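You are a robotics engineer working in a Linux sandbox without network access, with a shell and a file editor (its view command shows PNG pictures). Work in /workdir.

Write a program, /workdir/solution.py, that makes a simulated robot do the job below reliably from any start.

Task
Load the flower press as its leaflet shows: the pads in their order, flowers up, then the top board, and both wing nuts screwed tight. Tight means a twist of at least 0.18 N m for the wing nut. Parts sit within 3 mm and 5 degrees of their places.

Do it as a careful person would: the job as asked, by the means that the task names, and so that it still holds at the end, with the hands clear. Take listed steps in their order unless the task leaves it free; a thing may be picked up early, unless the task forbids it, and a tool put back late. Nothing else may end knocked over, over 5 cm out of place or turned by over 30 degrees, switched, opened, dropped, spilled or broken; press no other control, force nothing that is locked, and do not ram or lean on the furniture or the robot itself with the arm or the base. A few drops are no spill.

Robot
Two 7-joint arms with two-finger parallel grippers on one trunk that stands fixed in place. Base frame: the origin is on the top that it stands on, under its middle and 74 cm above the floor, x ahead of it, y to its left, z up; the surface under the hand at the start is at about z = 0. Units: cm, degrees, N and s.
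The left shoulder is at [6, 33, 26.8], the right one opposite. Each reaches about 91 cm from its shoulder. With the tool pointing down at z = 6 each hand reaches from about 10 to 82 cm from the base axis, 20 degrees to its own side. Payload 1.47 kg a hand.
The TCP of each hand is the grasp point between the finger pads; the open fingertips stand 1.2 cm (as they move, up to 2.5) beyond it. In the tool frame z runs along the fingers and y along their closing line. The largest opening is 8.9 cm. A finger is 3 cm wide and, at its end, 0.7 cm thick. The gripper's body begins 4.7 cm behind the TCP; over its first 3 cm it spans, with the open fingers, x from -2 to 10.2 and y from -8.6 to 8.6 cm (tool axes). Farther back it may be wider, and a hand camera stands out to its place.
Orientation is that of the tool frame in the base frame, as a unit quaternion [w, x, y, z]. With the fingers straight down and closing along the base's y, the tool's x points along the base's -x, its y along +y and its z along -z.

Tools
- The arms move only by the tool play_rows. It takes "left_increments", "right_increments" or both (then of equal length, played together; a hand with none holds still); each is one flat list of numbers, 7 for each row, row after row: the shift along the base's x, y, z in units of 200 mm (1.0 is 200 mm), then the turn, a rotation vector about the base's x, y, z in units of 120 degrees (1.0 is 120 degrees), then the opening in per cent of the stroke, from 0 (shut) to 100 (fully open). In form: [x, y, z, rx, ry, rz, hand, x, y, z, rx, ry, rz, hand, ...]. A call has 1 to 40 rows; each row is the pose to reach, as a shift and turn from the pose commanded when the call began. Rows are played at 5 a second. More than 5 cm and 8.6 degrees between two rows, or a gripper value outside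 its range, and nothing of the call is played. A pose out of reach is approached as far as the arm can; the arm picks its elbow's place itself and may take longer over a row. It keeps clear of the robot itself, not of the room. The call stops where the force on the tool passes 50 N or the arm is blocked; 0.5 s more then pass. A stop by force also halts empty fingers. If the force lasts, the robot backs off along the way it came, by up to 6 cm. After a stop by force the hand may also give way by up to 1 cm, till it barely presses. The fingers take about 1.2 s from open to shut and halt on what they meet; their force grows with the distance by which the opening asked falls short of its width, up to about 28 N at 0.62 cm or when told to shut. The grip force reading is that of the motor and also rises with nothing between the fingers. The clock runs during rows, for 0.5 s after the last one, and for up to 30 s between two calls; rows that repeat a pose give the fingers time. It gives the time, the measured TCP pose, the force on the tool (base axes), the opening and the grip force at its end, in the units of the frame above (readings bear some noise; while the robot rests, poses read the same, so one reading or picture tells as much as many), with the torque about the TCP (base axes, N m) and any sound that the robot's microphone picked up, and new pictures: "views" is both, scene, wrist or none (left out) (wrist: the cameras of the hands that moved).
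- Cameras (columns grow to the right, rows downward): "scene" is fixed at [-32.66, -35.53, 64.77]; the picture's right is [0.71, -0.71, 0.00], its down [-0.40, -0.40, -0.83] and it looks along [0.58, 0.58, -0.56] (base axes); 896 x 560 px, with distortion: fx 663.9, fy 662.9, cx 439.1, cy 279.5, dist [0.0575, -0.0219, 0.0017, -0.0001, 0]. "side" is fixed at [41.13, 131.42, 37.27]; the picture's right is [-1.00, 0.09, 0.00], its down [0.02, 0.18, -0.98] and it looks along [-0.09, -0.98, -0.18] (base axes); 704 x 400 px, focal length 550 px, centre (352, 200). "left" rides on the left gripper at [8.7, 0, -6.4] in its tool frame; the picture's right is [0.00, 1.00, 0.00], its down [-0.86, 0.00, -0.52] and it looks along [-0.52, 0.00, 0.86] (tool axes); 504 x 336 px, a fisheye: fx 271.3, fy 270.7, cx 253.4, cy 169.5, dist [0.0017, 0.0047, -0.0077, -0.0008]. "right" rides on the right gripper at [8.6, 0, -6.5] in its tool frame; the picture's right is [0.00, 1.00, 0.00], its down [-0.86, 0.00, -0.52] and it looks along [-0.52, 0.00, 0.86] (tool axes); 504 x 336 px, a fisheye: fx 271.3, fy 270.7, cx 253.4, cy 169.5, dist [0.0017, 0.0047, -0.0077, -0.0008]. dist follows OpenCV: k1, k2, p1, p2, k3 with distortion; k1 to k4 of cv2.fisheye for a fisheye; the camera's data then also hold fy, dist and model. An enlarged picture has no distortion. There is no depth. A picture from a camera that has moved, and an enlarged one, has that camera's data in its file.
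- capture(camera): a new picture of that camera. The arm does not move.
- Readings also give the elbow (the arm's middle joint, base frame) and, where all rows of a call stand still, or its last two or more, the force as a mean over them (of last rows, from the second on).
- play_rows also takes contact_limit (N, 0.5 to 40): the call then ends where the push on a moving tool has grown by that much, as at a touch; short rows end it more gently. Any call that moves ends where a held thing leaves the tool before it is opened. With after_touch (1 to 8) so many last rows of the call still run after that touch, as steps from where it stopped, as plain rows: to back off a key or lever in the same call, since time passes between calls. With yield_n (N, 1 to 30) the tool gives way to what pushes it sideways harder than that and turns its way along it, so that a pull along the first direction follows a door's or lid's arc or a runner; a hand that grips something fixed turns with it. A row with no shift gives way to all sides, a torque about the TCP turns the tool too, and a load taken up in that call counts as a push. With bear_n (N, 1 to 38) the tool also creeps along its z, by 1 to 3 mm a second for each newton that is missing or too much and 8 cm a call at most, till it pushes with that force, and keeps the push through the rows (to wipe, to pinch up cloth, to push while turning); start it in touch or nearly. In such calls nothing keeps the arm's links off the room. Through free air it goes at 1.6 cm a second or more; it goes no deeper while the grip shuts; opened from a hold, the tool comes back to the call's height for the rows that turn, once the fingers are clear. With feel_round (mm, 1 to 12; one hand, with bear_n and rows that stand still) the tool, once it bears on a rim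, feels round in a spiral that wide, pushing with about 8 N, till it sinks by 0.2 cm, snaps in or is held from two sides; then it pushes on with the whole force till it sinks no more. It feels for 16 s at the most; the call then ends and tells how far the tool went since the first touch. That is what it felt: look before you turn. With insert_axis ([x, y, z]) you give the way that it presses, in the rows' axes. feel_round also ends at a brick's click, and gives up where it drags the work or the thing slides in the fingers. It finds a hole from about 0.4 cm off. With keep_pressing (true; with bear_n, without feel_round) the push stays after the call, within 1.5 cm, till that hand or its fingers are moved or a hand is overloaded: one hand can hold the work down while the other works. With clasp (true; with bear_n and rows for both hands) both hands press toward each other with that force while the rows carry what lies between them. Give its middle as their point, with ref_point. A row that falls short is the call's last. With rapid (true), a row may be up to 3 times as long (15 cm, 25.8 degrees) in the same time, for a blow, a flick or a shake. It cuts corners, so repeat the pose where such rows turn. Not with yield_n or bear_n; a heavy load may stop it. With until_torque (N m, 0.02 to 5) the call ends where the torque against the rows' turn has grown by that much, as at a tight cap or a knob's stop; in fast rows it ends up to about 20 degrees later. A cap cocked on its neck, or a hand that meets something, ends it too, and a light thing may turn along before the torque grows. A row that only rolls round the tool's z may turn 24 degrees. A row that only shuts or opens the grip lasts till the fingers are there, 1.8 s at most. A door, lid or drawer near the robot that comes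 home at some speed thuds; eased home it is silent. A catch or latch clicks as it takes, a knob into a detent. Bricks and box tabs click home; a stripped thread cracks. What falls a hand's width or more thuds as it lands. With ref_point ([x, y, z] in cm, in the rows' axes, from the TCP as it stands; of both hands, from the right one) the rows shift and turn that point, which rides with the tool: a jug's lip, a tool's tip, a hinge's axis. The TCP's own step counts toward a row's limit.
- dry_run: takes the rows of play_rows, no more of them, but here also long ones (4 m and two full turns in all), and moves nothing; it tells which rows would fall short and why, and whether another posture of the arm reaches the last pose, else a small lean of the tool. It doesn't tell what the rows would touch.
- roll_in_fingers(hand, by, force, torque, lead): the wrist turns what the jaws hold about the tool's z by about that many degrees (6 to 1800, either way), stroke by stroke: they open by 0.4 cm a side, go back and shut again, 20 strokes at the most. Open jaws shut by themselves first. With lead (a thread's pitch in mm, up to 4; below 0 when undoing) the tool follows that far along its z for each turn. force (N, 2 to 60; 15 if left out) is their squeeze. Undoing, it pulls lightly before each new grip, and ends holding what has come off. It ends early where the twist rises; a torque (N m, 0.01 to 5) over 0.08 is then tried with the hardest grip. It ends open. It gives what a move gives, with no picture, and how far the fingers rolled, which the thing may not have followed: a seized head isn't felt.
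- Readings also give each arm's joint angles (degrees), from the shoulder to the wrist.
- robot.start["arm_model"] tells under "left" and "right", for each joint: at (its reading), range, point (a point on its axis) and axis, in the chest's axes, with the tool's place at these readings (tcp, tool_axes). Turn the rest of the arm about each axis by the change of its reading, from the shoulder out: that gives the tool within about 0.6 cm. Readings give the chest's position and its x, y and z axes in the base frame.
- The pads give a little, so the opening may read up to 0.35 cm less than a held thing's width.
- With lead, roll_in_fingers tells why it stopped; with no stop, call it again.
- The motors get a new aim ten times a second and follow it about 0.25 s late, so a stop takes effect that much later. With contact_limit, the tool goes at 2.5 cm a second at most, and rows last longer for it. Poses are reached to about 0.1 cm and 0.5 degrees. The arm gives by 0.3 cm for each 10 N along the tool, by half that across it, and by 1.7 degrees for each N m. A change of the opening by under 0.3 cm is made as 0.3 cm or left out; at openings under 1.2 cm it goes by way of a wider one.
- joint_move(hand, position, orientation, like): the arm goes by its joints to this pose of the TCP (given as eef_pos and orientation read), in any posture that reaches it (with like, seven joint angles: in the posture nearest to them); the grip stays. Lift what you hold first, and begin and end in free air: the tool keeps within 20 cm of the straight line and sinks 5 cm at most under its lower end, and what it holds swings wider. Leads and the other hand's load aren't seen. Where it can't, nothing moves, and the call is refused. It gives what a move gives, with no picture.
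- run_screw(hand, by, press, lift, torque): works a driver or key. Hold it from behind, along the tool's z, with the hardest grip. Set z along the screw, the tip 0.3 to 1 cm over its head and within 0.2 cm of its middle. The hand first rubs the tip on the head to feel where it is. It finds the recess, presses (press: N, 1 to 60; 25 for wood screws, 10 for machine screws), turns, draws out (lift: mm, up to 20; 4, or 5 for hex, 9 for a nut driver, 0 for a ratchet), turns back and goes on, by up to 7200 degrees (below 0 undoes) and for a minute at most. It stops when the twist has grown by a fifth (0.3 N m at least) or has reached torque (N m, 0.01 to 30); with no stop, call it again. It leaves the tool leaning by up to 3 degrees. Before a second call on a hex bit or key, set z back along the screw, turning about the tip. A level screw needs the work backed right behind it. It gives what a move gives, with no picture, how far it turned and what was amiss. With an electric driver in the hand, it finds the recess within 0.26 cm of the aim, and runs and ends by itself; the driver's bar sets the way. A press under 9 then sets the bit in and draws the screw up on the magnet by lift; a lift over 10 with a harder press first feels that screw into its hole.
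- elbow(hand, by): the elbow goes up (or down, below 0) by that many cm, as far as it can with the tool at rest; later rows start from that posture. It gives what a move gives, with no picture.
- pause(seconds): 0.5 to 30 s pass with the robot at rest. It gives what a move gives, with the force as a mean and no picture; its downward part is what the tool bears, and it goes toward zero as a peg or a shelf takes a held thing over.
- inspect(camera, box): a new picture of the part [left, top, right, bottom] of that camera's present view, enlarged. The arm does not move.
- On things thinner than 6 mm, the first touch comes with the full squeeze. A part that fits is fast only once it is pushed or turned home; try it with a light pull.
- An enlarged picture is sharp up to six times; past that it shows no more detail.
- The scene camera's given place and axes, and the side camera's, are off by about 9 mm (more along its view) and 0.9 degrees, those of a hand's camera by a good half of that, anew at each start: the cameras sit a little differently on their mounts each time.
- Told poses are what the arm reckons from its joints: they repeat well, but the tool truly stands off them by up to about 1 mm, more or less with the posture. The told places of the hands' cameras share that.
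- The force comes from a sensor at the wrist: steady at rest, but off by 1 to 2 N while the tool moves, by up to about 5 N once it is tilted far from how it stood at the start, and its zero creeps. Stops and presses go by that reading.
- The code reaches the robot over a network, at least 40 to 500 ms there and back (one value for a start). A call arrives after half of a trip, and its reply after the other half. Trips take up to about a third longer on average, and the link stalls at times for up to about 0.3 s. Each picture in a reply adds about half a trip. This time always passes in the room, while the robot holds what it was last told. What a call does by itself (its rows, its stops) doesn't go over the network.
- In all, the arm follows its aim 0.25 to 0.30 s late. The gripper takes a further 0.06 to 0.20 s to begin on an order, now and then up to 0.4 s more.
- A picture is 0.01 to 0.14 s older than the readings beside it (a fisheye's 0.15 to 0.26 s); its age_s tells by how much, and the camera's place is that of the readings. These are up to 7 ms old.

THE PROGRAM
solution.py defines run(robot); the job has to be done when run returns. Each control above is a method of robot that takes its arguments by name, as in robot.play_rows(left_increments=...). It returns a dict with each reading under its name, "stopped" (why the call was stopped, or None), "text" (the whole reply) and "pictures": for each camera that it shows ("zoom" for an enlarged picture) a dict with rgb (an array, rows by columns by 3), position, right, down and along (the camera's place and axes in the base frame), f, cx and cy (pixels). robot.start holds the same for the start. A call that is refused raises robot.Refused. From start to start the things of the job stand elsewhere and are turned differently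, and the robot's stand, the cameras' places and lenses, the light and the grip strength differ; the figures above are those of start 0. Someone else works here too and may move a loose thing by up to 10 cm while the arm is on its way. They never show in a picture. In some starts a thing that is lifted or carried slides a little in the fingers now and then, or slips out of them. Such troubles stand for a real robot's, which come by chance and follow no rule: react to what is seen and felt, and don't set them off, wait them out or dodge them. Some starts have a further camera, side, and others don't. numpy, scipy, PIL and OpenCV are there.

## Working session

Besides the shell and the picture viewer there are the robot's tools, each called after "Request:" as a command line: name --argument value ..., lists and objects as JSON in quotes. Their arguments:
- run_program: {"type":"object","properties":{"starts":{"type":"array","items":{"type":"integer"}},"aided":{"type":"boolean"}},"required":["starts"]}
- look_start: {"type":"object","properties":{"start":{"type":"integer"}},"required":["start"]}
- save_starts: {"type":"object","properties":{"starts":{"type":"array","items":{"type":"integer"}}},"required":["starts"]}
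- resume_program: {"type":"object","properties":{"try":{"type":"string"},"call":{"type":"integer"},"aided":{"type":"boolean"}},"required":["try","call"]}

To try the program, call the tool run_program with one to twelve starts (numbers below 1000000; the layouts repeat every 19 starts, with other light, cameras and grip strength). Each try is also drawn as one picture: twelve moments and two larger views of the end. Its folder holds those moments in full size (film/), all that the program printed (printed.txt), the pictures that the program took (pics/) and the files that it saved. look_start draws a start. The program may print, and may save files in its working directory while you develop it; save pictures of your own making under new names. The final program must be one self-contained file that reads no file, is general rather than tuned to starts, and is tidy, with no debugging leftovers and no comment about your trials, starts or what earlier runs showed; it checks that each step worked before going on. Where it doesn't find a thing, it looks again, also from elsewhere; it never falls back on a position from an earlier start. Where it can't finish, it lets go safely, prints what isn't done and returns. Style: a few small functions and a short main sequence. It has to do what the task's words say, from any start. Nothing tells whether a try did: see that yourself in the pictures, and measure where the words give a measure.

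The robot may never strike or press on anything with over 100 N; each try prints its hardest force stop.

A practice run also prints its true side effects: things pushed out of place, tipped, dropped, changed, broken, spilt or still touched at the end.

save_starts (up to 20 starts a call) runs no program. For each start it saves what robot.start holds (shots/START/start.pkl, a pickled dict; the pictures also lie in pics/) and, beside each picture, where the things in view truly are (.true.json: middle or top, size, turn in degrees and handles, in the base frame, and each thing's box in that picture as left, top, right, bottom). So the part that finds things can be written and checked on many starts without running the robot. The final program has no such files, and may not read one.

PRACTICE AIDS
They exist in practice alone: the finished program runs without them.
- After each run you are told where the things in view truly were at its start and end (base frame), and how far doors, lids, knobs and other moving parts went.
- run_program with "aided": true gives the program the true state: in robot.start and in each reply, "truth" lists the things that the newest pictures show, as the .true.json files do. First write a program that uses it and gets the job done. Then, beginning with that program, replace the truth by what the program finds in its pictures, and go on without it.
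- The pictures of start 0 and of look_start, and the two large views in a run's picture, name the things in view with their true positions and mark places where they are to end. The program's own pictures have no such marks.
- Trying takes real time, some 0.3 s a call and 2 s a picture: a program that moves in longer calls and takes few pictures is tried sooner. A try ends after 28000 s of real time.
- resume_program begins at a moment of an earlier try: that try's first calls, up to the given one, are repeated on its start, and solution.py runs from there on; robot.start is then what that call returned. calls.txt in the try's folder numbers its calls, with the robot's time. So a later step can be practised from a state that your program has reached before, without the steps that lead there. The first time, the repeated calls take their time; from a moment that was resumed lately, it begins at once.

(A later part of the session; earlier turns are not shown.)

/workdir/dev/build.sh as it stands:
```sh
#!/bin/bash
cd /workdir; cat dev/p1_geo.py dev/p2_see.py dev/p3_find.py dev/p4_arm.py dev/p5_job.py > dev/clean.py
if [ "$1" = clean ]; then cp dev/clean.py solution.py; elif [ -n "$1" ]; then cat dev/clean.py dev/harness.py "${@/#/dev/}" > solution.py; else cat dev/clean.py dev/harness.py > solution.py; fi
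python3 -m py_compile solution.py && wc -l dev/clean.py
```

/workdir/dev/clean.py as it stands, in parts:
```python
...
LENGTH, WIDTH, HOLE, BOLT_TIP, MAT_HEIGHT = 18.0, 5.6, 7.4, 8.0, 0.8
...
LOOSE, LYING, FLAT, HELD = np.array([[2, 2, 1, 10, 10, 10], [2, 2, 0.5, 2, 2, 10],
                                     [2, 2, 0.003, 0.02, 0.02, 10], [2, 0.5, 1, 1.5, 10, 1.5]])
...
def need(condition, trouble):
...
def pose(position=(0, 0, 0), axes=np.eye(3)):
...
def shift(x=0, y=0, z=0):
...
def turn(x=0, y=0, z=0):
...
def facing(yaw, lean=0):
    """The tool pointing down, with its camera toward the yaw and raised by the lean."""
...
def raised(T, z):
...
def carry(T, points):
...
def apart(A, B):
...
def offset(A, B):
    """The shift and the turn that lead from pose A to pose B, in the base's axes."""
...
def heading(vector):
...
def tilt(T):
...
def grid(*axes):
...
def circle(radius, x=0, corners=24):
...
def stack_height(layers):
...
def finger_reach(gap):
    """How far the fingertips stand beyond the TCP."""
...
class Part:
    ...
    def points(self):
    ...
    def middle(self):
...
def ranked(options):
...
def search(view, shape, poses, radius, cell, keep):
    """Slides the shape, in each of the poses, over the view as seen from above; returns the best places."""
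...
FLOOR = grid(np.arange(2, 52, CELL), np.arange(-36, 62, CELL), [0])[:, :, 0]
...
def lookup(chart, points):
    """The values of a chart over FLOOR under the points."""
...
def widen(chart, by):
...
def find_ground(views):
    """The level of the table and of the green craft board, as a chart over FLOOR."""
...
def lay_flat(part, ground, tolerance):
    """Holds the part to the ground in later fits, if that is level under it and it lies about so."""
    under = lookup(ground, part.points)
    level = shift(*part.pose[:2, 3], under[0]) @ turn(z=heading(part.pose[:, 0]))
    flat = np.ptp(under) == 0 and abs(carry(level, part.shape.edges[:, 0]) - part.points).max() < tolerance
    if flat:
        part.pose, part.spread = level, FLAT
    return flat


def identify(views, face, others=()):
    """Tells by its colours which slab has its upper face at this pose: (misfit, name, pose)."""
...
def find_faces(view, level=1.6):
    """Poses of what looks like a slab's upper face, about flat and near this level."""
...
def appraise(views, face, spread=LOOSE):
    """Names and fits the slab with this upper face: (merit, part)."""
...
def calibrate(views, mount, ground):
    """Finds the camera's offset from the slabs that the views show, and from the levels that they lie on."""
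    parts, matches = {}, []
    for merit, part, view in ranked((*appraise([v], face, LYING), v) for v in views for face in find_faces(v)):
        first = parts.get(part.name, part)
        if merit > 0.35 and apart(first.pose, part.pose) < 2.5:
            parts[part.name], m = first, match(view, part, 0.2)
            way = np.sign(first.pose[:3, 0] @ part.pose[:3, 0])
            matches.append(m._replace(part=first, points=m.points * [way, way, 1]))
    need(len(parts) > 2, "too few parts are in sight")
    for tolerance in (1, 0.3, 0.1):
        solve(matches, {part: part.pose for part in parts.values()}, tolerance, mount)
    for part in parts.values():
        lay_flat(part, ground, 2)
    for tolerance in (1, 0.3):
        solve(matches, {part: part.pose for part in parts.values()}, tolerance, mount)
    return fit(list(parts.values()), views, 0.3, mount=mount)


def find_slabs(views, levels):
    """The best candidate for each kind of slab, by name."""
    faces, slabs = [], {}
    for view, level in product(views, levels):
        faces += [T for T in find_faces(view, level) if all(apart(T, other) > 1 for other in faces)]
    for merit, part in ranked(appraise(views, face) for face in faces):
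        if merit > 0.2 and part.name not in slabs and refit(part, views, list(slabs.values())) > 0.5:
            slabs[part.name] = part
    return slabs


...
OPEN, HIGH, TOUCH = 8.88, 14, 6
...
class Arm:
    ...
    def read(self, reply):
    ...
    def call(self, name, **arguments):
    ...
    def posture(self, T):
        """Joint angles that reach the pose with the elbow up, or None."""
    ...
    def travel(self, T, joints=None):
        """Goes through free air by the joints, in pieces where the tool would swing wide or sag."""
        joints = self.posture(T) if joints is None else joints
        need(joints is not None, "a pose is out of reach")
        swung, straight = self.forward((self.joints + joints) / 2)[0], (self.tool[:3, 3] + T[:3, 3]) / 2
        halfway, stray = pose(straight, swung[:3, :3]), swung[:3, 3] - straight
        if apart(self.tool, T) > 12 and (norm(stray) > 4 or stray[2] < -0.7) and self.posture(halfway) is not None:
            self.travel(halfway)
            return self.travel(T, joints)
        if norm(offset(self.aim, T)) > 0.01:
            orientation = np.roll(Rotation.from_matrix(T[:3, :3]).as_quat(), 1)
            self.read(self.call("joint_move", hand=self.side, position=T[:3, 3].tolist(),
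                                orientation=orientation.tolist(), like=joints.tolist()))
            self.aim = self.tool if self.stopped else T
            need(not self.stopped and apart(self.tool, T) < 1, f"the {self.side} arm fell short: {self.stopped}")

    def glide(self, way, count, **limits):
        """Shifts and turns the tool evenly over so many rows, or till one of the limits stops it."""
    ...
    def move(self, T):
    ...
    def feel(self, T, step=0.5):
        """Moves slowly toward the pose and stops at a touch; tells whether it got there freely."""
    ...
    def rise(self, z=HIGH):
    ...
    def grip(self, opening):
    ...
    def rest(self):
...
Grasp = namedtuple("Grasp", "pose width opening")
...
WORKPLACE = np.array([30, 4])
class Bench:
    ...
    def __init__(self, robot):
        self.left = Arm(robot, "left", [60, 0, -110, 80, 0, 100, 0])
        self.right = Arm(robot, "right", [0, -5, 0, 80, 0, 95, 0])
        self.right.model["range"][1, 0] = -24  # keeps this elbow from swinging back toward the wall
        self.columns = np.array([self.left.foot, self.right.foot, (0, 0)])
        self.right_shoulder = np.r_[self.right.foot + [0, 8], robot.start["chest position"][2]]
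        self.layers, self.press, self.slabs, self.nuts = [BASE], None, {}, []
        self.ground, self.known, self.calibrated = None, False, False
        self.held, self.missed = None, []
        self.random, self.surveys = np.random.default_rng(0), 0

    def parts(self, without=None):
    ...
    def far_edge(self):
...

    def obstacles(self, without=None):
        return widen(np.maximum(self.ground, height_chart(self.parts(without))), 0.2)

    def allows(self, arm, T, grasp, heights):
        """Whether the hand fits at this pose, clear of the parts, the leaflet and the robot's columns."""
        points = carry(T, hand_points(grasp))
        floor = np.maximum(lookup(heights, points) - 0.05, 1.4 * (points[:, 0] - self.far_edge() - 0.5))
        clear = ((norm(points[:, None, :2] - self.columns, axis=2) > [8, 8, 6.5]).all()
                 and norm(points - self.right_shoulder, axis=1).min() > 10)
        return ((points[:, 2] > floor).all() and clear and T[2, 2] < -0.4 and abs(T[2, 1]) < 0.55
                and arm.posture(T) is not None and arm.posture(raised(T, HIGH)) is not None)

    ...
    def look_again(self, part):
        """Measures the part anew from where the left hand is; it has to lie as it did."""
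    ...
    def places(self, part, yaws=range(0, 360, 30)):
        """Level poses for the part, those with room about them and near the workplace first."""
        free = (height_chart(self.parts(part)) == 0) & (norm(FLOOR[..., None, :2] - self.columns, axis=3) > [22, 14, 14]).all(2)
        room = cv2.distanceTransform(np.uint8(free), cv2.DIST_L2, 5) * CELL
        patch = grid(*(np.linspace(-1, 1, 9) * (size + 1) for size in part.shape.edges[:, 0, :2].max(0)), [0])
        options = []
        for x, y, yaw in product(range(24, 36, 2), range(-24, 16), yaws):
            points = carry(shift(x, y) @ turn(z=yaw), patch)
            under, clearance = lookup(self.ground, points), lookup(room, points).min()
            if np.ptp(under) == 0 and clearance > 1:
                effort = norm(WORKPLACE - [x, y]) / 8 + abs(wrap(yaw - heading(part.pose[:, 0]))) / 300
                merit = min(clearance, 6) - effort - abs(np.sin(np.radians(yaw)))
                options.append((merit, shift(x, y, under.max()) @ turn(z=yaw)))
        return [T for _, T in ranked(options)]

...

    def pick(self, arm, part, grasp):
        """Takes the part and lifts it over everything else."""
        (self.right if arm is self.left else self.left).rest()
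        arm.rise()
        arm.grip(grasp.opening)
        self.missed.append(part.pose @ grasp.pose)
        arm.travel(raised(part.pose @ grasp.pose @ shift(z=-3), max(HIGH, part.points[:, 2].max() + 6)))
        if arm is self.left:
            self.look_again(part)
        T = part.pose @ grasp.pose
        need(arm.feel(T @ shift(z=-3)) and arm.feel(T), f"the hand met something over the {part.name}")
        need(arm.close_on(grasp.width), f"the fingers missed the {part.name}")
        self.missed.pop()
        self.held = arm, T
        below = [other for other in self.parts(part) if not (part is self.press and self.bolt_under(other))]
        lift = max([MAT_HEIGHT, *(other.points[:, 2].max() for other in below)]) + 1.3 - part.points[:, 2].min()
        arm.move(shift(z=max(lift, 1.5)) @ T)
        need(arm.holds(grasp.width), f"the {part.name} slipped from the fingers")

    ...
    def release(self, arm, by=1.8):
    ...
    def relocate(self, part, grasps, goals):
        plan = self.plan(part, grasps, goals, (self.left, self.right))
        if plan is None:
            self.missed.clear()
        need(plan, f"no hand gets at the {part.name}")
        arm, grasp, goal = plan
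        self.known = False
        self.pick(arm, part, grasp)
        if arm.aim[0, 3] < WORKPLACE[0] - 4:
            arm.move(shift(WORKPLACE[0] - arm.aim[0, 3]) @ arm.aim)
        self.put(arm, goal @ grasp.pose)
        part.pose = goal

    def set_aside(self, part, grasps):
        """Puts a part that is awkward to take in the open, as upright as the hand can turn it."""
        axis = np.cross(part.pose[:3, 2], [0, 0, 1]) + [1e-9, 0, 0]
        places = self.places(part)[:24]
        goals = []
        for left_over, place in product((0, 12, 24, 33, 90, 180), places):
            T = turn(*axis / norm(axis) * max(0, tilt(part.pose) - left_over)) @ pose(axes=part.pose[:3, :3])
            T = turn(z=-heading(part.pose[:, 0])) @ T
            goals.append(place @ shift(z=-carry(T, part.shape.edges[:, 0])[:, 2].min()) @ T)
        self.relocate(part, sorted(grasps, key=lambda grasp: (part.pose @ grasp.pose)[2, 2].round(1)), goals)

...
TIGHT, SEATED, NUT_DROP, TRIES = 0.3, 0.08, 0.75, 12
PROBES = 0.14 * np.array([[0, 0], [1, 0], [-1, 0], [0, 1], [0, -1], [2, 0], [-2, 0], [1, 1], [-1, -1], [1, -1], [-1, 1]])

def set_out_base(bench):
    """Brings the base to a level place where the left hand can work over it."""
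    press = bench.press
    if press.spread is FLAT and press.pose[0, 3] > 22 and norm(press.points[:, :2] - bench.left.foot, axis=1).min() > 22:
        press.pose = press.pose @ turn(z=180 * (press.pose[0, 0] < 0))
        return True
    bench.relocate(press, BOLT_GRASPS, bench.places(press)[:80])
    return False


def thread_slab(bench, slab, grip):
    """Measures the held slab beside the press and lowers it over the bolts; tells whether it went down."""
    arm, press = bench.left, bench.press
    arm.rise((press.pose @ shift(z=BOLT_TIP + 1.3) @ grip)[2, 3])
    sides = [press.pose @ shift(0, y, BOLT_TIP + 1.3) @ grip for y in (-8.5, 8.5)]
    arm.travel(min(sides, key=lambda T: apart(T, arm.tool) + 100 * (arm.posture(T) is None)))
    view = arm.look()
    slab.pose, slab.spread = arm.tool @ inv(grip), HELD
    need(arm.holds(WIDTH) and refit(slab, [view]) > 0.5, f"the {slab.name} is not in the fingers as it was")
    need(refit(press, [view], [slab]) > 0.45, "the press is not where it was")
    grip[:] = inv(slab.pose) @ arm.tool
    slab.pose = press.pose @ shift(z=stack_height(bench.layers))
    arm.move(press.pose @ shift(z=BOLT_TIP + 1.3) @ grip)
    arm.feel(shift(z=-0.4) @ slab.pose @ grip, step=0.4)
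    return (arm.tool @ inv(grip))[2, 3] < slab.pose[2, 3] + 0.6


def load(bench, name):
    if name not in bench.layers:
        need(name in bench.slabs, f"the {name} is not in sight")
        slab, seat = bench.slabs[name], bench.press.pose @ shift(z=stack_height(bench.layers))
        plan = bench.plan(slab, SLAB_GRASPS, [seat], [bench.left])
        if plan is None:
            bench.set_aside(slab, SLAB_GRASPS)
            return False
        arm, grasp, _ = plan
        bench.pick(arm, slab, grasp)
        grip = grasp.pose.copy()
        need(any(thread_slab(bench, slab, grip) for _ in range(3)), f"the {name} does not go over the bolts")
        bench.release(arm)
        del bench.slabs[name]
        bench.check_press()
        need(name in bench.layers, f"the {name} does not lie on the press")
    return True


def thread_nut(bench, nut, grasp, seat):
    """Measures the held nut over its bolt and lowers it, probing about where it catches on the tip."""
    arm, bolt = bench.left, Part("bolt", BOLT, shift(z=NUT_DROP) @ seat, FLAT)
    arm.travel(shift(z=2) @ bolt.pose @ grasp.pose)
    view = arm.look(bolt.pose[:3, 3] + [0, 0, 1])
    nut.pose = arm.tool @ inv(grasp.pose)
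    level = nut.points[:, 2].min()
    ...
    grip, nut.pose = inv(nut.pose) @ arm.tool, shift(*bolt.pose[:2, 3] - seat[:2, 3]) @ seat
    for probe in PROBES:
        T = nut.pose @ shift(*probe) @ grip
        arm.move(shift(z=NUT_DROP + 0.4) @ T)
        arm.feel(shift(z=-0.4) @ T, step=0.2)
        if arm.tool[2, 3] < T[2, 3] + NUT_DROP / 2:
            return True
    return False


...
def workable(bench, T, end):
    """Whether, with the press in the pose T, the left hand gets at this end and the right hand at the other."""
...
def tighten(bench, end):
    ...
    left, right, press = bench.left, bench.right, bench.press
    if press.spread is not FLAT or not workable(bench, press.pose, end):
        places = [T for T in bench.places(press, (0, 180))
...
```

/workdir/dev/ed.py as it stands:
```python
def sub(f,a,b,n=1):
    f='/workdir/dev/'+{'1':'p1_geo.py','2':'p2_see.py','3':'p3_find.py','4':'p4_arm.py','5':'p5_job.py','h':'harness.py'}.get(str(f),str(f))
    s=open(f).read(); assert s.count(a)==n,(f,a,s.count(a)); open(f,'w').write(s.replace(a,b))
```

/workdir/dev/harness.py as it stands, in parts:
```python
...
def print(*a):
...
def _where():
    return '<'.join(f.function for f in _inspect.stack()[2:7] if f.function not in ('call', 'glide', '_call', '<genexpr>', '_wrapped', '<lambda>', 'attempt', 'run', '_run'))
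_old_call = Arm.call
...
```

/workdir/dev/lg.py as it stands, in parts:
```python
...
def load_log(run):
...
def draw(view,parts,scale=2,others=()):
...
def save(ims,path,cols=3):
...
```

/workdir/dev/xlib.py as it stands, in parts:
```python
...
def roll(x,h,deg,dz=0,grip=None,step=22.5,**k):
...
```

```bash
cd /workdir/runs && for s in 38 42; do echo "== $s"; grep -B2 "was refused" 015_start$s/trace.txt | cut -c1-170; done; grep "r travel<.*tighten\|r feel<tighten" 015_start38/trace.txt | tail -7 | cut -c1-170;  grep -h "r travel<.*tighten\|r feel<tighten" 015_start56/trace.txt | tail -6 | cut -c1-170
```

```text
== 38
   . 824.9 l grip<close_on<grip_nut<tighten [37.99  3.59  9.97] yaw -28 lean 0 F [-1.6 -1.6  0.3] Mz -0.01 gap 1.79 J [ 38   5   5 134  -1  41  15]  
   . 826.7 r grip<tighten [ 51.46 -33.01  49.86] yaw 0 lean 10 F [ 0.   0.2 -0.2] Mz 0.00 gap 7.92 J [ 2 -5 -2 80  0 95  0]  
Setback: joint_move was refused: it found no way there; nothing moved
--
   . 894.1 l grip<close_on<grip_nut<tighten [37.99  3.7  10.01] yaw -28 lean 0 F [-0.7 -0.5  0.1] Mz 0.00 gap 1.79 J [ 33   5  10 135  -1  41  16]  
   . 895.5 r grip<tighten [ 51.46 -33.    49.85] yaw 0 lean 10 F [ 0.1  0.2 -0.2] Mz 0.00 gap 8.00 J [ 2 -5 -2 80  0 95  0]  
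Setback: joint_move was refused: it found no way there; nothing moved
== 42
   . 861.8 l grip<close_on<grip_nut<tighten [41.42  9.73 10.02] yaw 57 lean 0 F [-1.1  1.6  0.8] Mz 0.00 gap 1.80 J [ 31   3   2 137   0  40  90]  
   . 863.9 r grip<tighten [ 51.59 -33.03  49.78] yaw 0 lean 10 F [ 1.4  0.4 -0.6] Mz -0.03 gap 7.92 J [ 3 -5 -3 80  0 95  0]  
Setback: joint_move was refused: it found no way there; nothing moved
   . 713.5 r travel<travel<tighten [37.57  3.94 15.09] yaw 0 lean 15 F [ 0.2 -0.2  0. ] Mz -0.01 gap 8.00 J [ 44  16   1 109  11  67  39]  
   . 717.5 r feel<tighten [37.5   3.98  7.17] yaw -0 lean 15 F [-0.1  0.   0.4] Mz 0.00 gap 8.00 J [ 44  23   2 113  12  55  37]  
   . 804.2 r travel<travel<rest<tighten [ 44.49 -14.6   31.87] yaw 2 lean 6 F [ 0.2  0.2 -0.1] Mz 0.00 gap 7.92 J [ 23 -10   0 112   6  78  19]  
   . 806.6 r travel<travel<rest<tighten [ 51.54 -32.89  49.76] yaw 0 lean 10 F [-0.1  0.3 -0.1] Mz -0.01 gap 7.92 J [ 2 -5 -2 80  0 95  0]  
   . 954.6 r travel<tighten [23.04  4.17 15.12] yaw 179 lean 15 F [ 0.3  0.3 -0.2] Mz -0.01 gap 8.00 J [ 68  -8   3 141 -20  44 -94]  
   . 958.6 r feel<tighten [23.11  4.15  7.22] yaw 179 lean 15 F [-0.1  0.3  0.1] Mz 0.01 gap 8.00 J [ 66   3   3 144 -29  31 -85]  
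   . 1049.2 r travel<rest<tighten [ 51.55 -33.04  49.77] yaw -0 lean 10 F [0.  0.1 0. ] Mz 0.00 gap 7.88 J [ 1 -5 -1 80  0 95  0]  
   . 475.7 r feel<tighten [ 41.77 -23.51   6.4 ] yaw -1 lean 15 F [ 0.1 -0.3  0.3] Mz 0.00 gap 8.00 J [  8   8   5 136   4  51  12]  
   . 560.9 r travel<travel<rest<tighten [ 46.66 -28.25  31.79] yaw -0 lean 3 F [ 0.1 -0.2  0.3] Mz 0.01 gap 7.94 J [  4 -12   2 114   2  80   5]  
   . 562.4 r travel<travel<rest<tighten [ 51.52 -32.99  49.8 ] yaw 0 lean 10 F [ 0.  -0.3  0.1] Mz 0.01 gap 7.94 J [ 2 -5 -1 80  0 95  0]  
   . 653.2 r travel<tighten [22.65  3.86 15.2 ] yaw 180 lean 15 F [ 0.4 -0.4  0.2] Mz 0.03 gap 7.94 J [ 68  -9   3 142 -20  44 -95]  
   . 657.1 r feel<tighten [22.69  3.9   7.18] yaw 180 lean 15 F [ 0.  -0.6  0.3] Mz 0.05 gap 7.94 J [ 66   2   3 145 -28  31 -86]  
   . 813.4 r travel<rest<tighten [ 51.49 -33.06  49.77] yaw -0 lean 10 F [ 0.2 -0.2  0.2] Mz 0.03 gap 7.94 J [ 3 -5 -3 80  0 95  0]  
```

```bash
cd /workdir/runs && python3 - <<'EOF'
import re,glob
import numpy as np
tot=0
for f in sorted(glob.glob('01[125]_start*/trace.txt')):
    Ls=open(f).read().split('\n'); n=0
    for i,l in enumerate(Ls):
        if l.startswith('   .') and 'grip<' in l and '<pick<' in l and ('close_on' in l or '011' in f and 'gap' in l and i+1<len(Ls) and 'move<pick' in Ls[i+1]): g=l; n+=1
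        if l.startswith('Setback') and ('left the tool' in l or 'slipped' in l):
            P=lambda s:np.array(re.search(r'\[(.*?)\]',s).group(1).split(),float)
            e=Ls[i-1]; print(f[:11],'pick',n,'w',re.search(r'gap (\S+)',g).group(1),'dt %.1f'%(float(e.split()[1])-float(g.split()[1])),'moved',(P(e)-P(g)).round(0),e.split()[3][:40])
print()
import collections
C=collections.Counter()
for f in sorted(glob.glob('01[25]_start*/trace.txt')):
    k=0
    for l in open(f):
        if 'feel<thread_nut' in l: k+=1
        elif k and 'thread_nut' not in l: C[k]+=1; k=0
print(C)
EOF
cd ../dev; cat > t56.py <<'EOF'
from lg import *
L=load_log('015_start54'); es=L[:5]
for e in es: e['view'].mount=L[-1]['mount']
V=[e['view'] for e in es]; g=find_ground(V); t=[t for e in es for t in e['truth'] if t['name']==BASE][0]; print(t)
for v in V:
    for f in find_faces(v):
        if norm(f[:2,3]-t['centre'][:2])<4: m,p=appraise(V,f); print(f[:3,3],heading(f[:,0]),'%.2f'%m,p.name,p.pose[:3,3],tilt(p.pose))
S=find_slabs(V,{1.6}); print({n:(p.pose[:3,3],round(tilt(p.pose))) for n,p in S.items()})
save([draw(v,list(S.values()),1) for v in V],'/workdir/v/a.png',3)
EOF
python3 t56.py
```

```text
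011_start24 pick 3 w 5.61 dt 4.9 moved [  2. -38.  10.] travel<travel<thread_slab
011_start24 pick 5 w 5.61 dt 1.5 moved [-0. -0.  9.] move<pick<relocate<set_aside
011_start24 pick 9 w 5.61 dt 1.9 moved [ 0. -0.  9.] move<pick<load
012_start27 pick 5 w 5.61 dt 4.0 moved [ -4. -23.   8.] travel<travel<thread_slab
012_start27 pick 10 w 1.82 dt 1.7 moved [-0.  0. 10.] move<pick<start_nut
012_start32 pick 4 w 5.59 dt 3.7 moved [ -2. -16.   9.] travel<travel<thread_slab
012_start32 pick 6 w 5.59 dt 1.4 moved [-0. -0.  8.] move<pick<load
015_start38 pick 3 w 5.62 dt 1.6 moved [-0.  0.  9.] move<pick<load
015_start41 pick 2 w 5.60 dt 4.4 moved [ -3. -23.   9.] travel<thread_slab<load
015_start43 pick 2 w 5.60 dt 1.6 moved [ 0. -0.  8.] move<pick<load
015_start43 pick 7 w 5.60 dt 1.6 moved [-0.  0.  9.] move<pick<load
015_start47 pick 1 w 0.78 dt 2.2 moved [9. 0. 3.] move<relocate<set_out_base
015_start50 pick 2 w 5.61 dt 3.1 moved [  1. -17.   8.] travel<thread_slab<load

Counter({1: 30, 2: 6})
{'name': 'press base', 'centre': [17.9, 19.9, 4.5], 'size': [18.0, 5.6, 8.0], 'yaw': -175.0, 'tilt': 4, 'foot_top_z': [0.0, 9.1]}
[18.75 19.61  1.6 ] 3.0000000000000004 0.73 press base [18.3  19.8  -0.73] 3.9919505776959836
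[18.44 19.89  1.6 ] 6.000000000000001 0.73 press base [18.3  19.8  -0.73] 4.007390657136975
{'top board': (array([38.83, -0.74, -0.41]), 0), 'plain pad': (array([38.85, 26.26, -0.43]), 1), 'cornflower pad': (array([38.88, 35.23, -0.44]), 0), 'press base': (array([18.3 , 19.8 , -0.73]), 4), 'buttercup pad': (array([38.85,  8.27, -0.42]), 0)}
```

View /workdir/v/a.png

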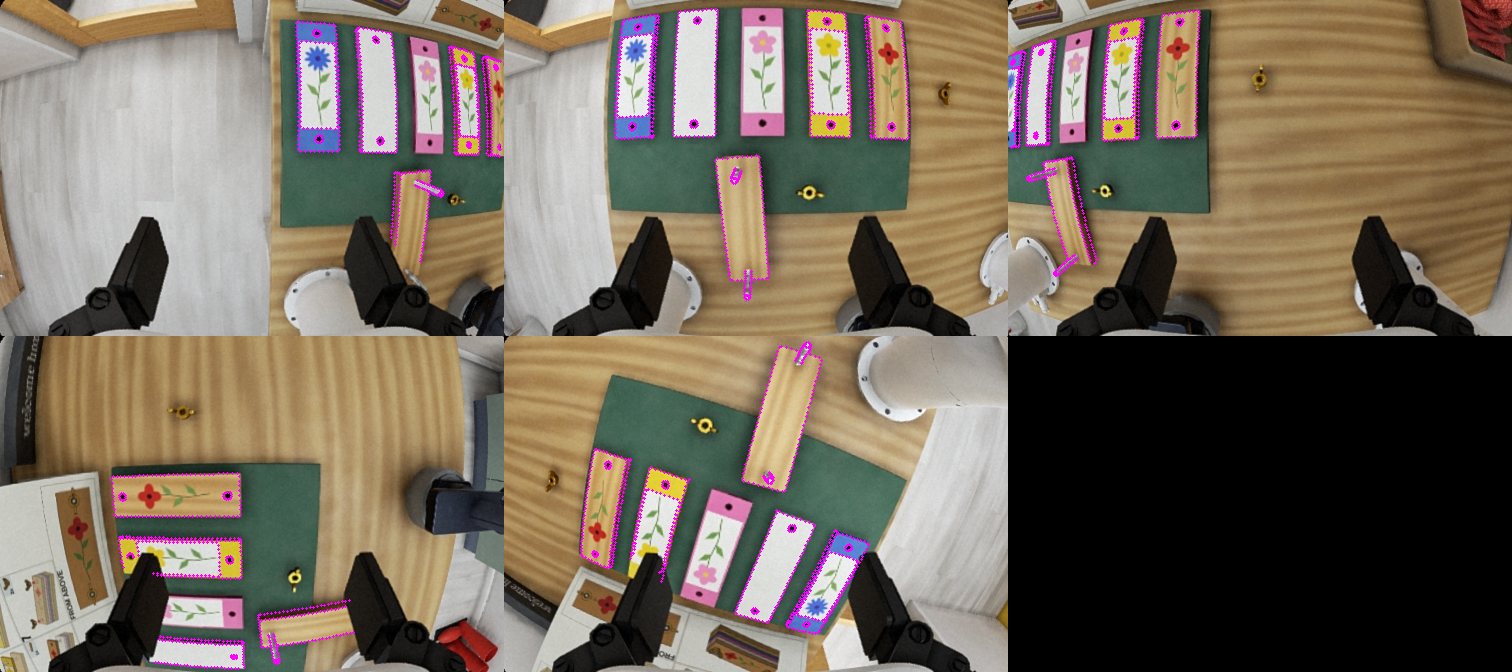

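```bash
cd /workdir/dev && cat > t57.py <<'EOF'
from lg import *
L=load_log('015_start54'); es=L[:5]; print(L[-1]['mount'])
m=np.zeros(6)
for e in es: e['view'].mount=m
V=[e['view'] for e in es]; g=find_ground(V); print(FLOOR[g>0].min(0),FLOOR[g>0].max(0))
old=clean.lay_flat
def lf(p,g,t):
    u=lookup(g,p.points); z=p.pose[2,3]; r=old(p,g,t); print(p.name,p.pose[:2,3],'z %.2f tilt %.1f'%(z,tilt(p.pose)),'on mat %.2f'%(u>0).mean(),r); return r
clean.lay_flat=lf
print(calibrate(V,m,g),m)
for v in V:
    for f in find_faces(v):
        if norm(f[:2,3]-[38.7,17.4])<4: mm,p=appraise(V,f); print(f[:3,3],heading(f[:,0]),'%.2f'%mm,p.name,p.pose[:3,3],tilt(p.pose),identify(V,p.pose@shift(z=.9))[:2])
EOF
python3 t57.py
```

```text
[ 0.22 -0.09 -0.17 -0.09 -0.01  0.08]
[19.6 -3.8  0. ] [47.4 40.   0. ]
plain pad [38.87 26.25] z -0.51 tilt 0.1 on mat 0.86 False
top board [38.84 -0.74] z -0.51 tilt 0.2 on mat 0.86 False
dog rose pad [38.87 17.27] z -0.50 tilt 0.4 on mat 0.89 False
buttercup pad [38.89  8.27] z -0.55 tilt 0.1 on mat 0.89 False
cornflower pad [38.9  35.24] z -0.57 tilt 0.6 on mat 0.89 False
press base [18.28 19.8 ] z -0.86 tilt 3.3 on mat 0.49 False
0.8418496434599305 [ 0.22 -0.09 -0.17 -0.09 -0.01  0.08]
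[38.63 18.17  1.6 ] 0.0 0.18 dog rose pad [38.64 17.93  0.63] 4.649469398548669 (np.float64(0.08480632989435348), 'dog rose pad')
[38.55 17.21  1.6 ] 0.0 0.76 dog rose pad [38.86 17.27 -0.42] 0.22447827098872083 (np.float64(0.02137053247921493), 'dog rose pad')
[38.68 16.02  1.6 ] 0.0 0.32 dog rose pad [38.48 16.04  1.12] 4.72547519077847 (np.float64(0.030748631908146855), 'dog rose pad')
[38.24 17.29  1.6 ] 0.0 0.76 dog rose pad [38.86 17.27 -0.42] 0.22699894726243802 (np.float64(0.021379813020709595), 'dog rose pad')
```

```bash
cd /workdir/dev && cat > e6.py <<'EOF'
from ed import sub
sub(3,'''    """Holds the part to the ground in later fits, if that is level under it and it lies about so."""
    under = lookup(ground, part.points)
    level = shift(*part.pose[:2, 3], under[0]) @ turn(z=heading(part.pose[:, 0]))
    flat = np.ptp(under) == 0 and abs(carry(level, part.shape.edges[:, 0]) - part.points).max() < tolerance
''','''    """Holds the part to the ground in later fits, if that bears it level and it lies about so."""
    level = shift(*part.pose[:2, 3], lookup(ground, part.points).max()) @ turn(z=heading(part.pose[:, 0]))
    borne = lookup(ground, level[:2, 3] + circle(1.5)).min() == level[2, 3]
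    flat = borne and abs(carry(level, part.shape.edges[:, 0]) - part.points).max() < tolerance
''')
sub(3,'''    for part in parts.values():
        lay_flat(part, ground, 2)
''','''    need(sum(lay_flat(part, ground, 2.5) for part in parts.values()) > 1, "too few parts lie flat")
''')
sub(3,"if all(apart(T, other) > 1 for other in faces)]","if all(apart(T, other) > 0.5 for other in faces)]")
# travel
sub(4,'''        """Goes through free air by the joints, in pieces where the tool would swing wide or sag."""''',
'''        """Goes through free air by the joints; in pieces where the tool would swing wide or sag, or finds no way."""''')
sub(4,'''        if apart(self.tool, T) > 12 and (norm(stray) > 4 or stray[2] < -0.7) and self.posture(halfway) is not None:
            self.travel(halfway)
            return self.travel(T, joints)
        if norm(offset(self.aim, T)) > 0.01:
            orientation = np.roll(Rotation.from_matrix(T[:3, :3]).as_quat(), 1)
            self.read(self.call("joint_move", hand=self.side, position=T[:3, 3].tolist(),
                                orientation=orientation.tolist(), like=joints.tolist()))
            self.aim = self.tool if self.stopped else T
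            need(not self.stopped and apart(self.tool, T) < 1, f"the {self.side} arm fell short: {self.stopped}")
''','''        divisible = apart(self.tool, T) > 12 and self.posture(halfway) is not None
        if (divisible and (norm(stray) > 4 or stray[2] < -0.7)) or not self.swing(T, joints):
            need(divisible, f"the {self.side} arm finds no way")
            self.travel(halfway)
            self.travel(T, joints)

    def swing(self, T, joints):
        """One move by the joints; tells whether the robot took it on."""
        orientation = np.roll(Rotation.from_matrix(T[:3, :3]).as_quat(), 1)
        if norm(offset(self.aim, T)) > 0.01:
            try:
                self.read(self.call("joint_move", hand=self.side, position=T[:3, 3].tolist(),
                                    orientation=orientation.tolist(), like=joints.tolist()))
            except Setback:
                return False
            self.aim = self.tool if self.stopped else T
            need(not self.stopped and apart(self.tool, T) < 1, f"the {self.side} arm fell short: {self.stopped}")
        return True
''')
# places
sub(5,'''        patch = grid(*(np.linspace(-1, 1, 9) * (size + 1) for size in part.shape.edges[:, 0, :2].max(0)), [0])
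''','''        sizes = part.shape.edges[:, 0, :2].max(0) + (1 if part is self.press else 2.4)
        patch = grid(*(np.linspace(-size, size, 9) for size in sizes), [0])
''')
sub(5,"merit = min(clearance, 6) - effort - abs(np.sin(np.radians(yaw)))","merit = min(clearance, 6) - effort - abs(np.sin(np.radians(yaw))) + self.random.uniform(0, 0.3)")
sub(5,'''    def obstacles(self''','''    def press_stands_level(self):
        return self.press.spread is FLAT and np.ptp(lookup(self.ground, self.press.points)) == 0

    def obstacles(self''')
sub(5,"    if press.spread is FLAT and press.pose[0, 3] > 22 and norm(press.points[:, :2] - bench.left.foot, axis=1).min() > 22:",
"    in_reach = press.pose[0, 3] > 22 and norm(press.points[:, :2] - bench.left.foot, axis=1).min() > 22\n    if in_reach and bench.press_stands_level():")
sub(5,"    if press.spread is not FLAT or not workable(bench, press.pose, end):","    if not (bench.press_stands_level() and workable(bench, press.pose, end)):")
# drag
sub(5,'''        plan = self.plan(part, grasps, goals, (self.left, self.right))
        if plan is None:
            self.missed.clear()
        need(plan, f"no hand gets at the {part.name}")
        arm, grasp, goal = plan
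        self.known = False
''','''        """Carries the part to the first goal that a hand can take it to; failing that, frees it for the next go."""
        plan, self.known = self.plan(part, grasps, goals, (self.left, self.right)), False
        if plan is None:
            self.missed.clear()
            return self.drag(part)
        arm, grasp, goal = plan
''')
sub(5,'''    def set_aside(self''','''    def drag(self, part):
        """Draws a part that the fingers do not fit around toward the open, by a light press on its top."""
        bounds = (FLOOR[..., 0] > self.far_edge() + 1) | (FLOOR[..., 1] > FLOOR[self.ground > 0, 1].max())
        heights = np.where(bounds | (self.column_distances(FLOOR) < 8).any(-1), HIGH, self.obstacles(part))
        crowd, options = widen(heights, 2), []
        for x, y in np.r_[circle(4), circle(8)]:
            path = part.points + np.linspace(0.2, 1, 9)[:, None, None] * [x, y, 0]
            blocked, crowded = (lookup(chart, path) > path[..., 2] + 0.3 for chart in (heights, crowd))
            remote = norm(part.middle[:2] + [x, y] - WORKPLACE)
            options.append((-10 * blocked.mean() - crowded[-1].mean() - remote / 100, shift(x, y) @ part.pose))
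        touches = [Grasp(inv(part.pose) @ pose(part.middle) @ facing(yaw, lean) @ shift(z=-finger_reach(0) - 0.5), 0, 0)
                   for lean, yaw in product((0, 25), range(0, 360, 45))]
        plan = self.plan(part, touches, [goal for _, goal in ranked(options)[:6]], (self.left, self.right))
        need(plan, f"no hand gets at the {part.name}")
        arm, touch, goal = plan
        self.approach(arm, part, touch)
        need(not arm.feel(shift(z=-1) @ part.pose @ touch.pose), f"the fingers missed the {part.name}")
        arm.glide(offset(part.pose, goal), apart(part.pose, goal) / 0.4, bear_n=3, insert_axis=[0, 0, -1])
        arm.aim = arm.tool
        self.release(arm)

    def set_aside(self''')
sub(5,'''    def pick(self, arm, part, grasp):
        """Takes the part and lifts it over everything else."""
        (self.right if arm is self.left else self.left).rest()
        arm.rise()
        arm.grip(grasp.opening)
        self.missed.append(part.pose @ grasp.pose)
        arm.travel(raised(part.pose @ grasp.pose @ shift(z=-3), max(HIGH, part.points[:, 2].max() + 6)))
        if arm is self.left:
            self.look_again(part)
        T = part.pose @ grasp.pose
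        need(arm.feel(T @ shift(z=-3)) and arm.feel(T), f"the hand met something over the {part.name}")
''','''    def approach(self, arm, part, grasp):
        """Brings the hand to just short of the grasp, with a last look on the way."""
        (self.right if arm is self.left else self.left).rest()
        arm.rise()
        arm.grip(grasp.opening)
        arm.travel(raised(part.pose @ grasp.pose @ shift(z=-3), max(HIGH, part.points[:, 2].max() + 6)))
        if arm is self.left:
            self.look_again(part)
        need(arm.feel(part.pose @ grasp.pose @ shift(z=-3)), f"the hand met something over the {part.name}")

    def pick(self, arm, part, grasp):
        """Takes the part and lifts it over everything else."""
        self.missed.append(part.pose @ grasp.pose)
        self.approach(arm, part, grasp)
        T = part.pose @ grasp.pose
        need(arm.feel(T), f"the hand met something over the {part.name}")
''')
sub(5,'''    def press_stands_level(self''','''    def column_distances(self, points):
        return norm(points[..., None, :2] - [self.left.foot, self.right.foot, (0, 0)], axis=-1)

    def press_stands_level(self''')
sub(5,"        self.columns = np.array([self.left.foot, self.right.foot, (0, 0)])\n","")
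sub(5,'''        clear = ((norm(points[:, None, :2] - self.columns, axis=2) > [8, 8, 6.5]).all()
                 and norm(points - self.right_shoulder, axis=1).min() > 10)
''','''        clear = (self.column_distances(points) > [8, 8, 6.5]).all() and norm(points - self.right_shoulder, axis=1).min() > 10
''')
sub(5,"(norm(FLOOR[..., None, :2] - self.columns, axis=3) > [22, 14, 14]).all(2)","(self.column_distances(FLOOR) > [22, 14, 14]).all(-1)")
# probing
sub(5,"PROBES = 0.14 * np.array([[0, 0], [1, 0], [-1, 0], [0, 1], [0, -1], [2, 0], [-2, 0], [1, 1], [-1, -1], [1, -1], [-1, 1]])",
"""NUT_PROBES = [shift(0.14 * x, 0.14 * y) for x, y in
              ((0, 0), (1, 0), (-1, 0), (0, 1), (0, -1), (2, 0), (-2, 0), (1, 1), (-1, -1), (1, -1), (-1, 1))]
SLAB_PROBES = [shift(0.15 * x, 0.15 * y) @ turn(z=yaw) for x, y, yaw in
               ((0, 0, 0), (0, 1, 0), (0, -1, 0), (0, 0, 1), (0, 0, -1), (1, 0, 0), (-1, 0, 0))]""")
sub(5,'''def thread_slab(bench''','''def lower_onto(arm, seats, drop, step):
    """Lowers the tool to each pose in turn, till what it holds sinks in instead of catching on a bolt's tip."""
    for T in seats:
        arm.move(shift(z=drop + 0.5) @ T)
        arm.feel(shift(z=-0.4) @ T, step)
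        if arm.tool[2, 3] < T[2, 3] + min(drop / 2, 0.6):
            return True
    return False


def thread_slab(bench''')
sub(5,'''    arm.feel(shift(z=-0.4) @ slab.pose @ grip, step=0.4)
    return (arm.tool @ inv(grip))[2, 3] < slab.pose[2, 3] + 0.6
''','''    return lower_onto(arm, [slab.pose @ probe @ grip for probe in SLAB_PROBES], BOLT_TIP - stack_height(bench.layers), 0.4)
''')
sub(5,"for _ in range(3)), f\"the {name} does not go","for _ in range(2)), f\"the {name} does not go")
sub(5,'''    for probe in PROBES:
        T = nut.pose @ shift(*probe) @ grip
        arm.move(shift(z=NUT_DROP + 0.4) @ T)
        arm.feel(shift(z=-0.4) @ T, step=0.2)
        if arm.tool[2, 3] < T[2, 3] + NUT_DROP / 2:
            return True
    return False
''','''    return lower_onto(arm, [nut.pose @ probe @ grip for probe in NUT_PROBES], NUT_DROP, 0.2)
''')
sub('h',"'call', 'glide',","'call', 'glide', 'swing',")
EOF
python3 e6.py && ./build.sh && python3 t57.py | tail -5 | cut -c1-150; grep -n -m1 -A0 "Setback" ../runs/015_start50/trace.txt; grep -A8 -m1 "Setback" ../runs/015_start50/trace.txt | cut -c1-130; grep -n " 1[34][0-9]\.[0-9] s" ../runs/015_start50/calls.txt | cut -c1-60 | tr '\n' ';'; grep -B6 "top board does not go" ../runs/015_start48/trace.txt | head -1 | cut -c1-80;  grep "plan .*top board" ../runs/015_start4[89]/trace.txt | cut -c1-150
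```

```text
1189 dev/clean.py
0.8468226985958165 [ 0.63 -0.06 -1.32 -0.07  0.02  0.07]
[38.76 17.27  1.6 ] 0.0 0.76 dog rose pad [38.76 17.25  0.79] 0.08625887728583966 (np.float64(0.020937675540300883), 'dog rose pad')
[38.88 17.32  1.6 ] 0.0 0.76 dog rose pad [38.76 17.25  0.79] 0.09819851837481353 (np.float64(0.0209359573751601), 'dog rose pad')
[39.   16.12  1.6 ] 174.0 0.67 dog rose pad [38.76 17.23  0.8 ] 0.38297345187332626 (np.float64(0.020964350530963478), 'dog rose pad')
[38.82 17.2   1.6 ] 0.0 0.76 dog rose pad [38.76 17.25  0.79] 0.09627260101317782 (np.float64(0.020932969478196183), 'dog rose pad')
93:Setback: the left arm fell short: stopped (left hand): the held thing left the tool; the commanded pose is now the measured one
Setback: the left arm fell short: stopped (left hand): the held thing left the tool; the commanded pose is now the measured one
   . 137.0 l travel<put<let_go [32.82  9.04 11.54] yaw -1 lean 0 F [-0.1  0.3 -0.4] Mz 0.00 gap 4.60 J [ 41 -11   1 149   1  42  4
   . 141.6 l feel<put<let_go [32.9   8.82  3.19] yaw -1 lean 0 F [-0.3  0.7  1. ] Mz 0.00 gap 4.60 J [ 40   4   2 151   0  25  40]
   . 142.9 l grip<release<put<let_go [32.9   8.82  3.18] yaw -1 lean 0 F [-0.2  0.  -0.3] Mz 0.00 gap 6.40 J [ 40   4   2 151   0 
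   . 144.5 l move<rise<release<put [32.85  8.83 14.05] yaw -1 lean 0 F [-0.1 -0.1 -0.2] Mz 0.00 gap 6.40 J [ 40 -14   2 147   1  4
   . 145.8 l grip<release<let_go [32.84  8.84 14.02] yaw -1 lean 0 F [-0.3  0.1 -0.3] Mz -0.01 gap 8.89 J [ 40 -14   2 147   1  47
   . 146.9 l move<rise<release<let_go [32.86  8.86 16.98] yaw -1 lean 0 F [ 0.   0.2 -0.2] Mz 0.00 gap 8.89 J [ 40 -17   2 144   1
   . 147.8 r grip<release<let_go [ 51.51 -33.05  49.81] yaw -0 lean 10 F [0.  0.  0.2] Mz 0.00 gap 8.89 J [ 4 -5 -3 80 -1 95  0]  
   . 149.5 l travel<travel<survey [29.52 25.79 21.5 ] yaw 3 lean 11 F [ 0.   0.  -0.3] Mz 0.00 gap 8.89 J [ 14 -60   0 166   4  63
74:74 131.0 s play_rows;75:75 132.5 s play_rows;76:76 133.9 s play_rows;77:77 135.6 s joint_move;78:78 137.0 s joint_move;79:79 141.6 s play_rows;80:80 142.9 s play_rows;81:81 144.5 s play_rows;82:82 145.8 s play_rows;83:83 146.9 s play_rows;84:84 147.8 s play_rows;85:85 149.5 s joint_move;   . 346.8 l move<rise<thread_slab [ 31.68 -15.12  11.53] yaw 196 lean 0 F [-0.1
../runs/015_start48/trace.txt:306.8 plan [0.5s] top board left grasp [ -0.    -0.     2.28  -0.    -0.   180.  ] w5.6 goal [ 31.74 -15.11   5.2 ] y17 
../runs/015_start48/trace.txt:420.0 plan [0.5s] top board left grasp [ -0.    -0.     2.28  -0.    -0.   180.  ] w5.6 goal [ 31.81 -15.13   5.2 ] y17 
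../runs/015_start49/trace.txt:362.1 plan [0.5s] top board left grasp [ 0.    0.    2.28 -0.    0.    0.  ] w5.6 goal [ 34.07 -24.08   5.2 ] y29 t0
../runs/015_start49/trace.txt:470.2 plan [0.5s] top board left grasp [ 0.    0.    2.28 -0.    0.    0.  ] w5.6 goal [ 34.07 -23.74   5.2 ] y30 t0
```

Request:
save_starts --starts '[50,48,49]'

```text
shots/50: start.pkl, pics/000_scene.true.json, pics/000_right.true.json, pics/000_left.true.json, pics/000_side.true.json
shots/48: start.pkl, pics/000_scene.true.json, pics/000_right.true.json, pics/000_left.true.json, pics/000_side.true.json
shots/49: start.pkl, pics/000_scene.true.json, pics/000_right.true.json, pics/000_left.true.json, pics/000_side.true.json
```

```bash
cd /workdir; ls; ls runs | tail -30; wc -l dev/p*.py; cat dev/build.sh; cat dev/preset.py; cat dev/preset.txt
```

```text
__pycache__
dev
pics
runs
shots
show_truth.py
solution.py
start0
v
010_start34
011_start19
011_start21
011_start23
011_start24
011_start26
011_start34
012_start21
012_start23
012_start25
012_start26
012_start27
012_start30
012_start32
012_start33
012_start34
012_start36
014_start26
015_start38
015_start39
015_start41
015_start42
015_start43
015_start47
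015_start48
015_start49
015_start50
015_start52
015_start54
015_start56
  217 dev/p1_geo.py
  143 dev/p2_see.py
  201 dev/p3_find.py
  171 dev/p4_arm.py
  457 dev/p5_job.py
   16 dev/preset.py
 1205 total
#!/bin/bash
cd /workdir; cat dev/p1_geo.py dev/p2_see.py dev/p3_find.py dev/p4_arm.py dev/p5_job.py > dev/clean.py
if [ "$1" = clean ]; then cp dev/clean.py solution.py; elif [ -n "$1" ]; then cat dev/clean.py dev/harness.py "${@/#/dev/}" > solution.py; else cat dev/clean.py dev/harness.py > solution.py; fi
python3 -m py_compile solution.py && wc -l dev/clean.py

# ======== resume preset (development only)
_P = eval(open('/workdir/dev/preset.txt').read())
_old_init, _old_attempt, _SKIP = Bench.__init__, attempt, [_P.get('skip', 0)]
def _init(self, robot):
    st = pickle.load(open('/workdir/shots/%d/start.pkl' % _P['start'], 'rb'))
    for k in ('arm_model', 'pictures', 'chest position'): robot.start[k] = st[k]
    _old_init(self, robot)
    for a in (self.left, self.right): a.opening = float(a.gap); a.camera.told = View(st['pictures'][a.side], pose(st[a.side + '_eef_pos'], Rotation.from_quat(np.roll(st[a.side + '_orientation'], -1)).as_matrix()), 8, a.mount).told
    self.left.mount[:] = _P['mount']; self.calibrated = True; self.layers = list(KINDS)[:_P['layers']]
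    x, y, z, yaw = _P['press']; self.press = Part('press', stack_shape(self.layers), shift(x, y, z) @ turn(z=yaw), FLAT)
Bench.__init__ = _init
def attempt(bench, step):
    _SKIP[0] -= 1
    if _SKIP[0] < -_P.get('steps', 99): raise SystemExit
    return _SKIP[0] >= 0 or _old_attempt(bench, step)
{'start': 26, 'layers': 6, 'press': (34.6, -23.5, 0, -32), 'skip': 7, 'steps': 1, 'mount': [0.2975275723302178, -0.35360873622112104, 0.15782990024723056, -0.13872882768662045, 0.03472126823130169, -0.05102725167986843]}
```

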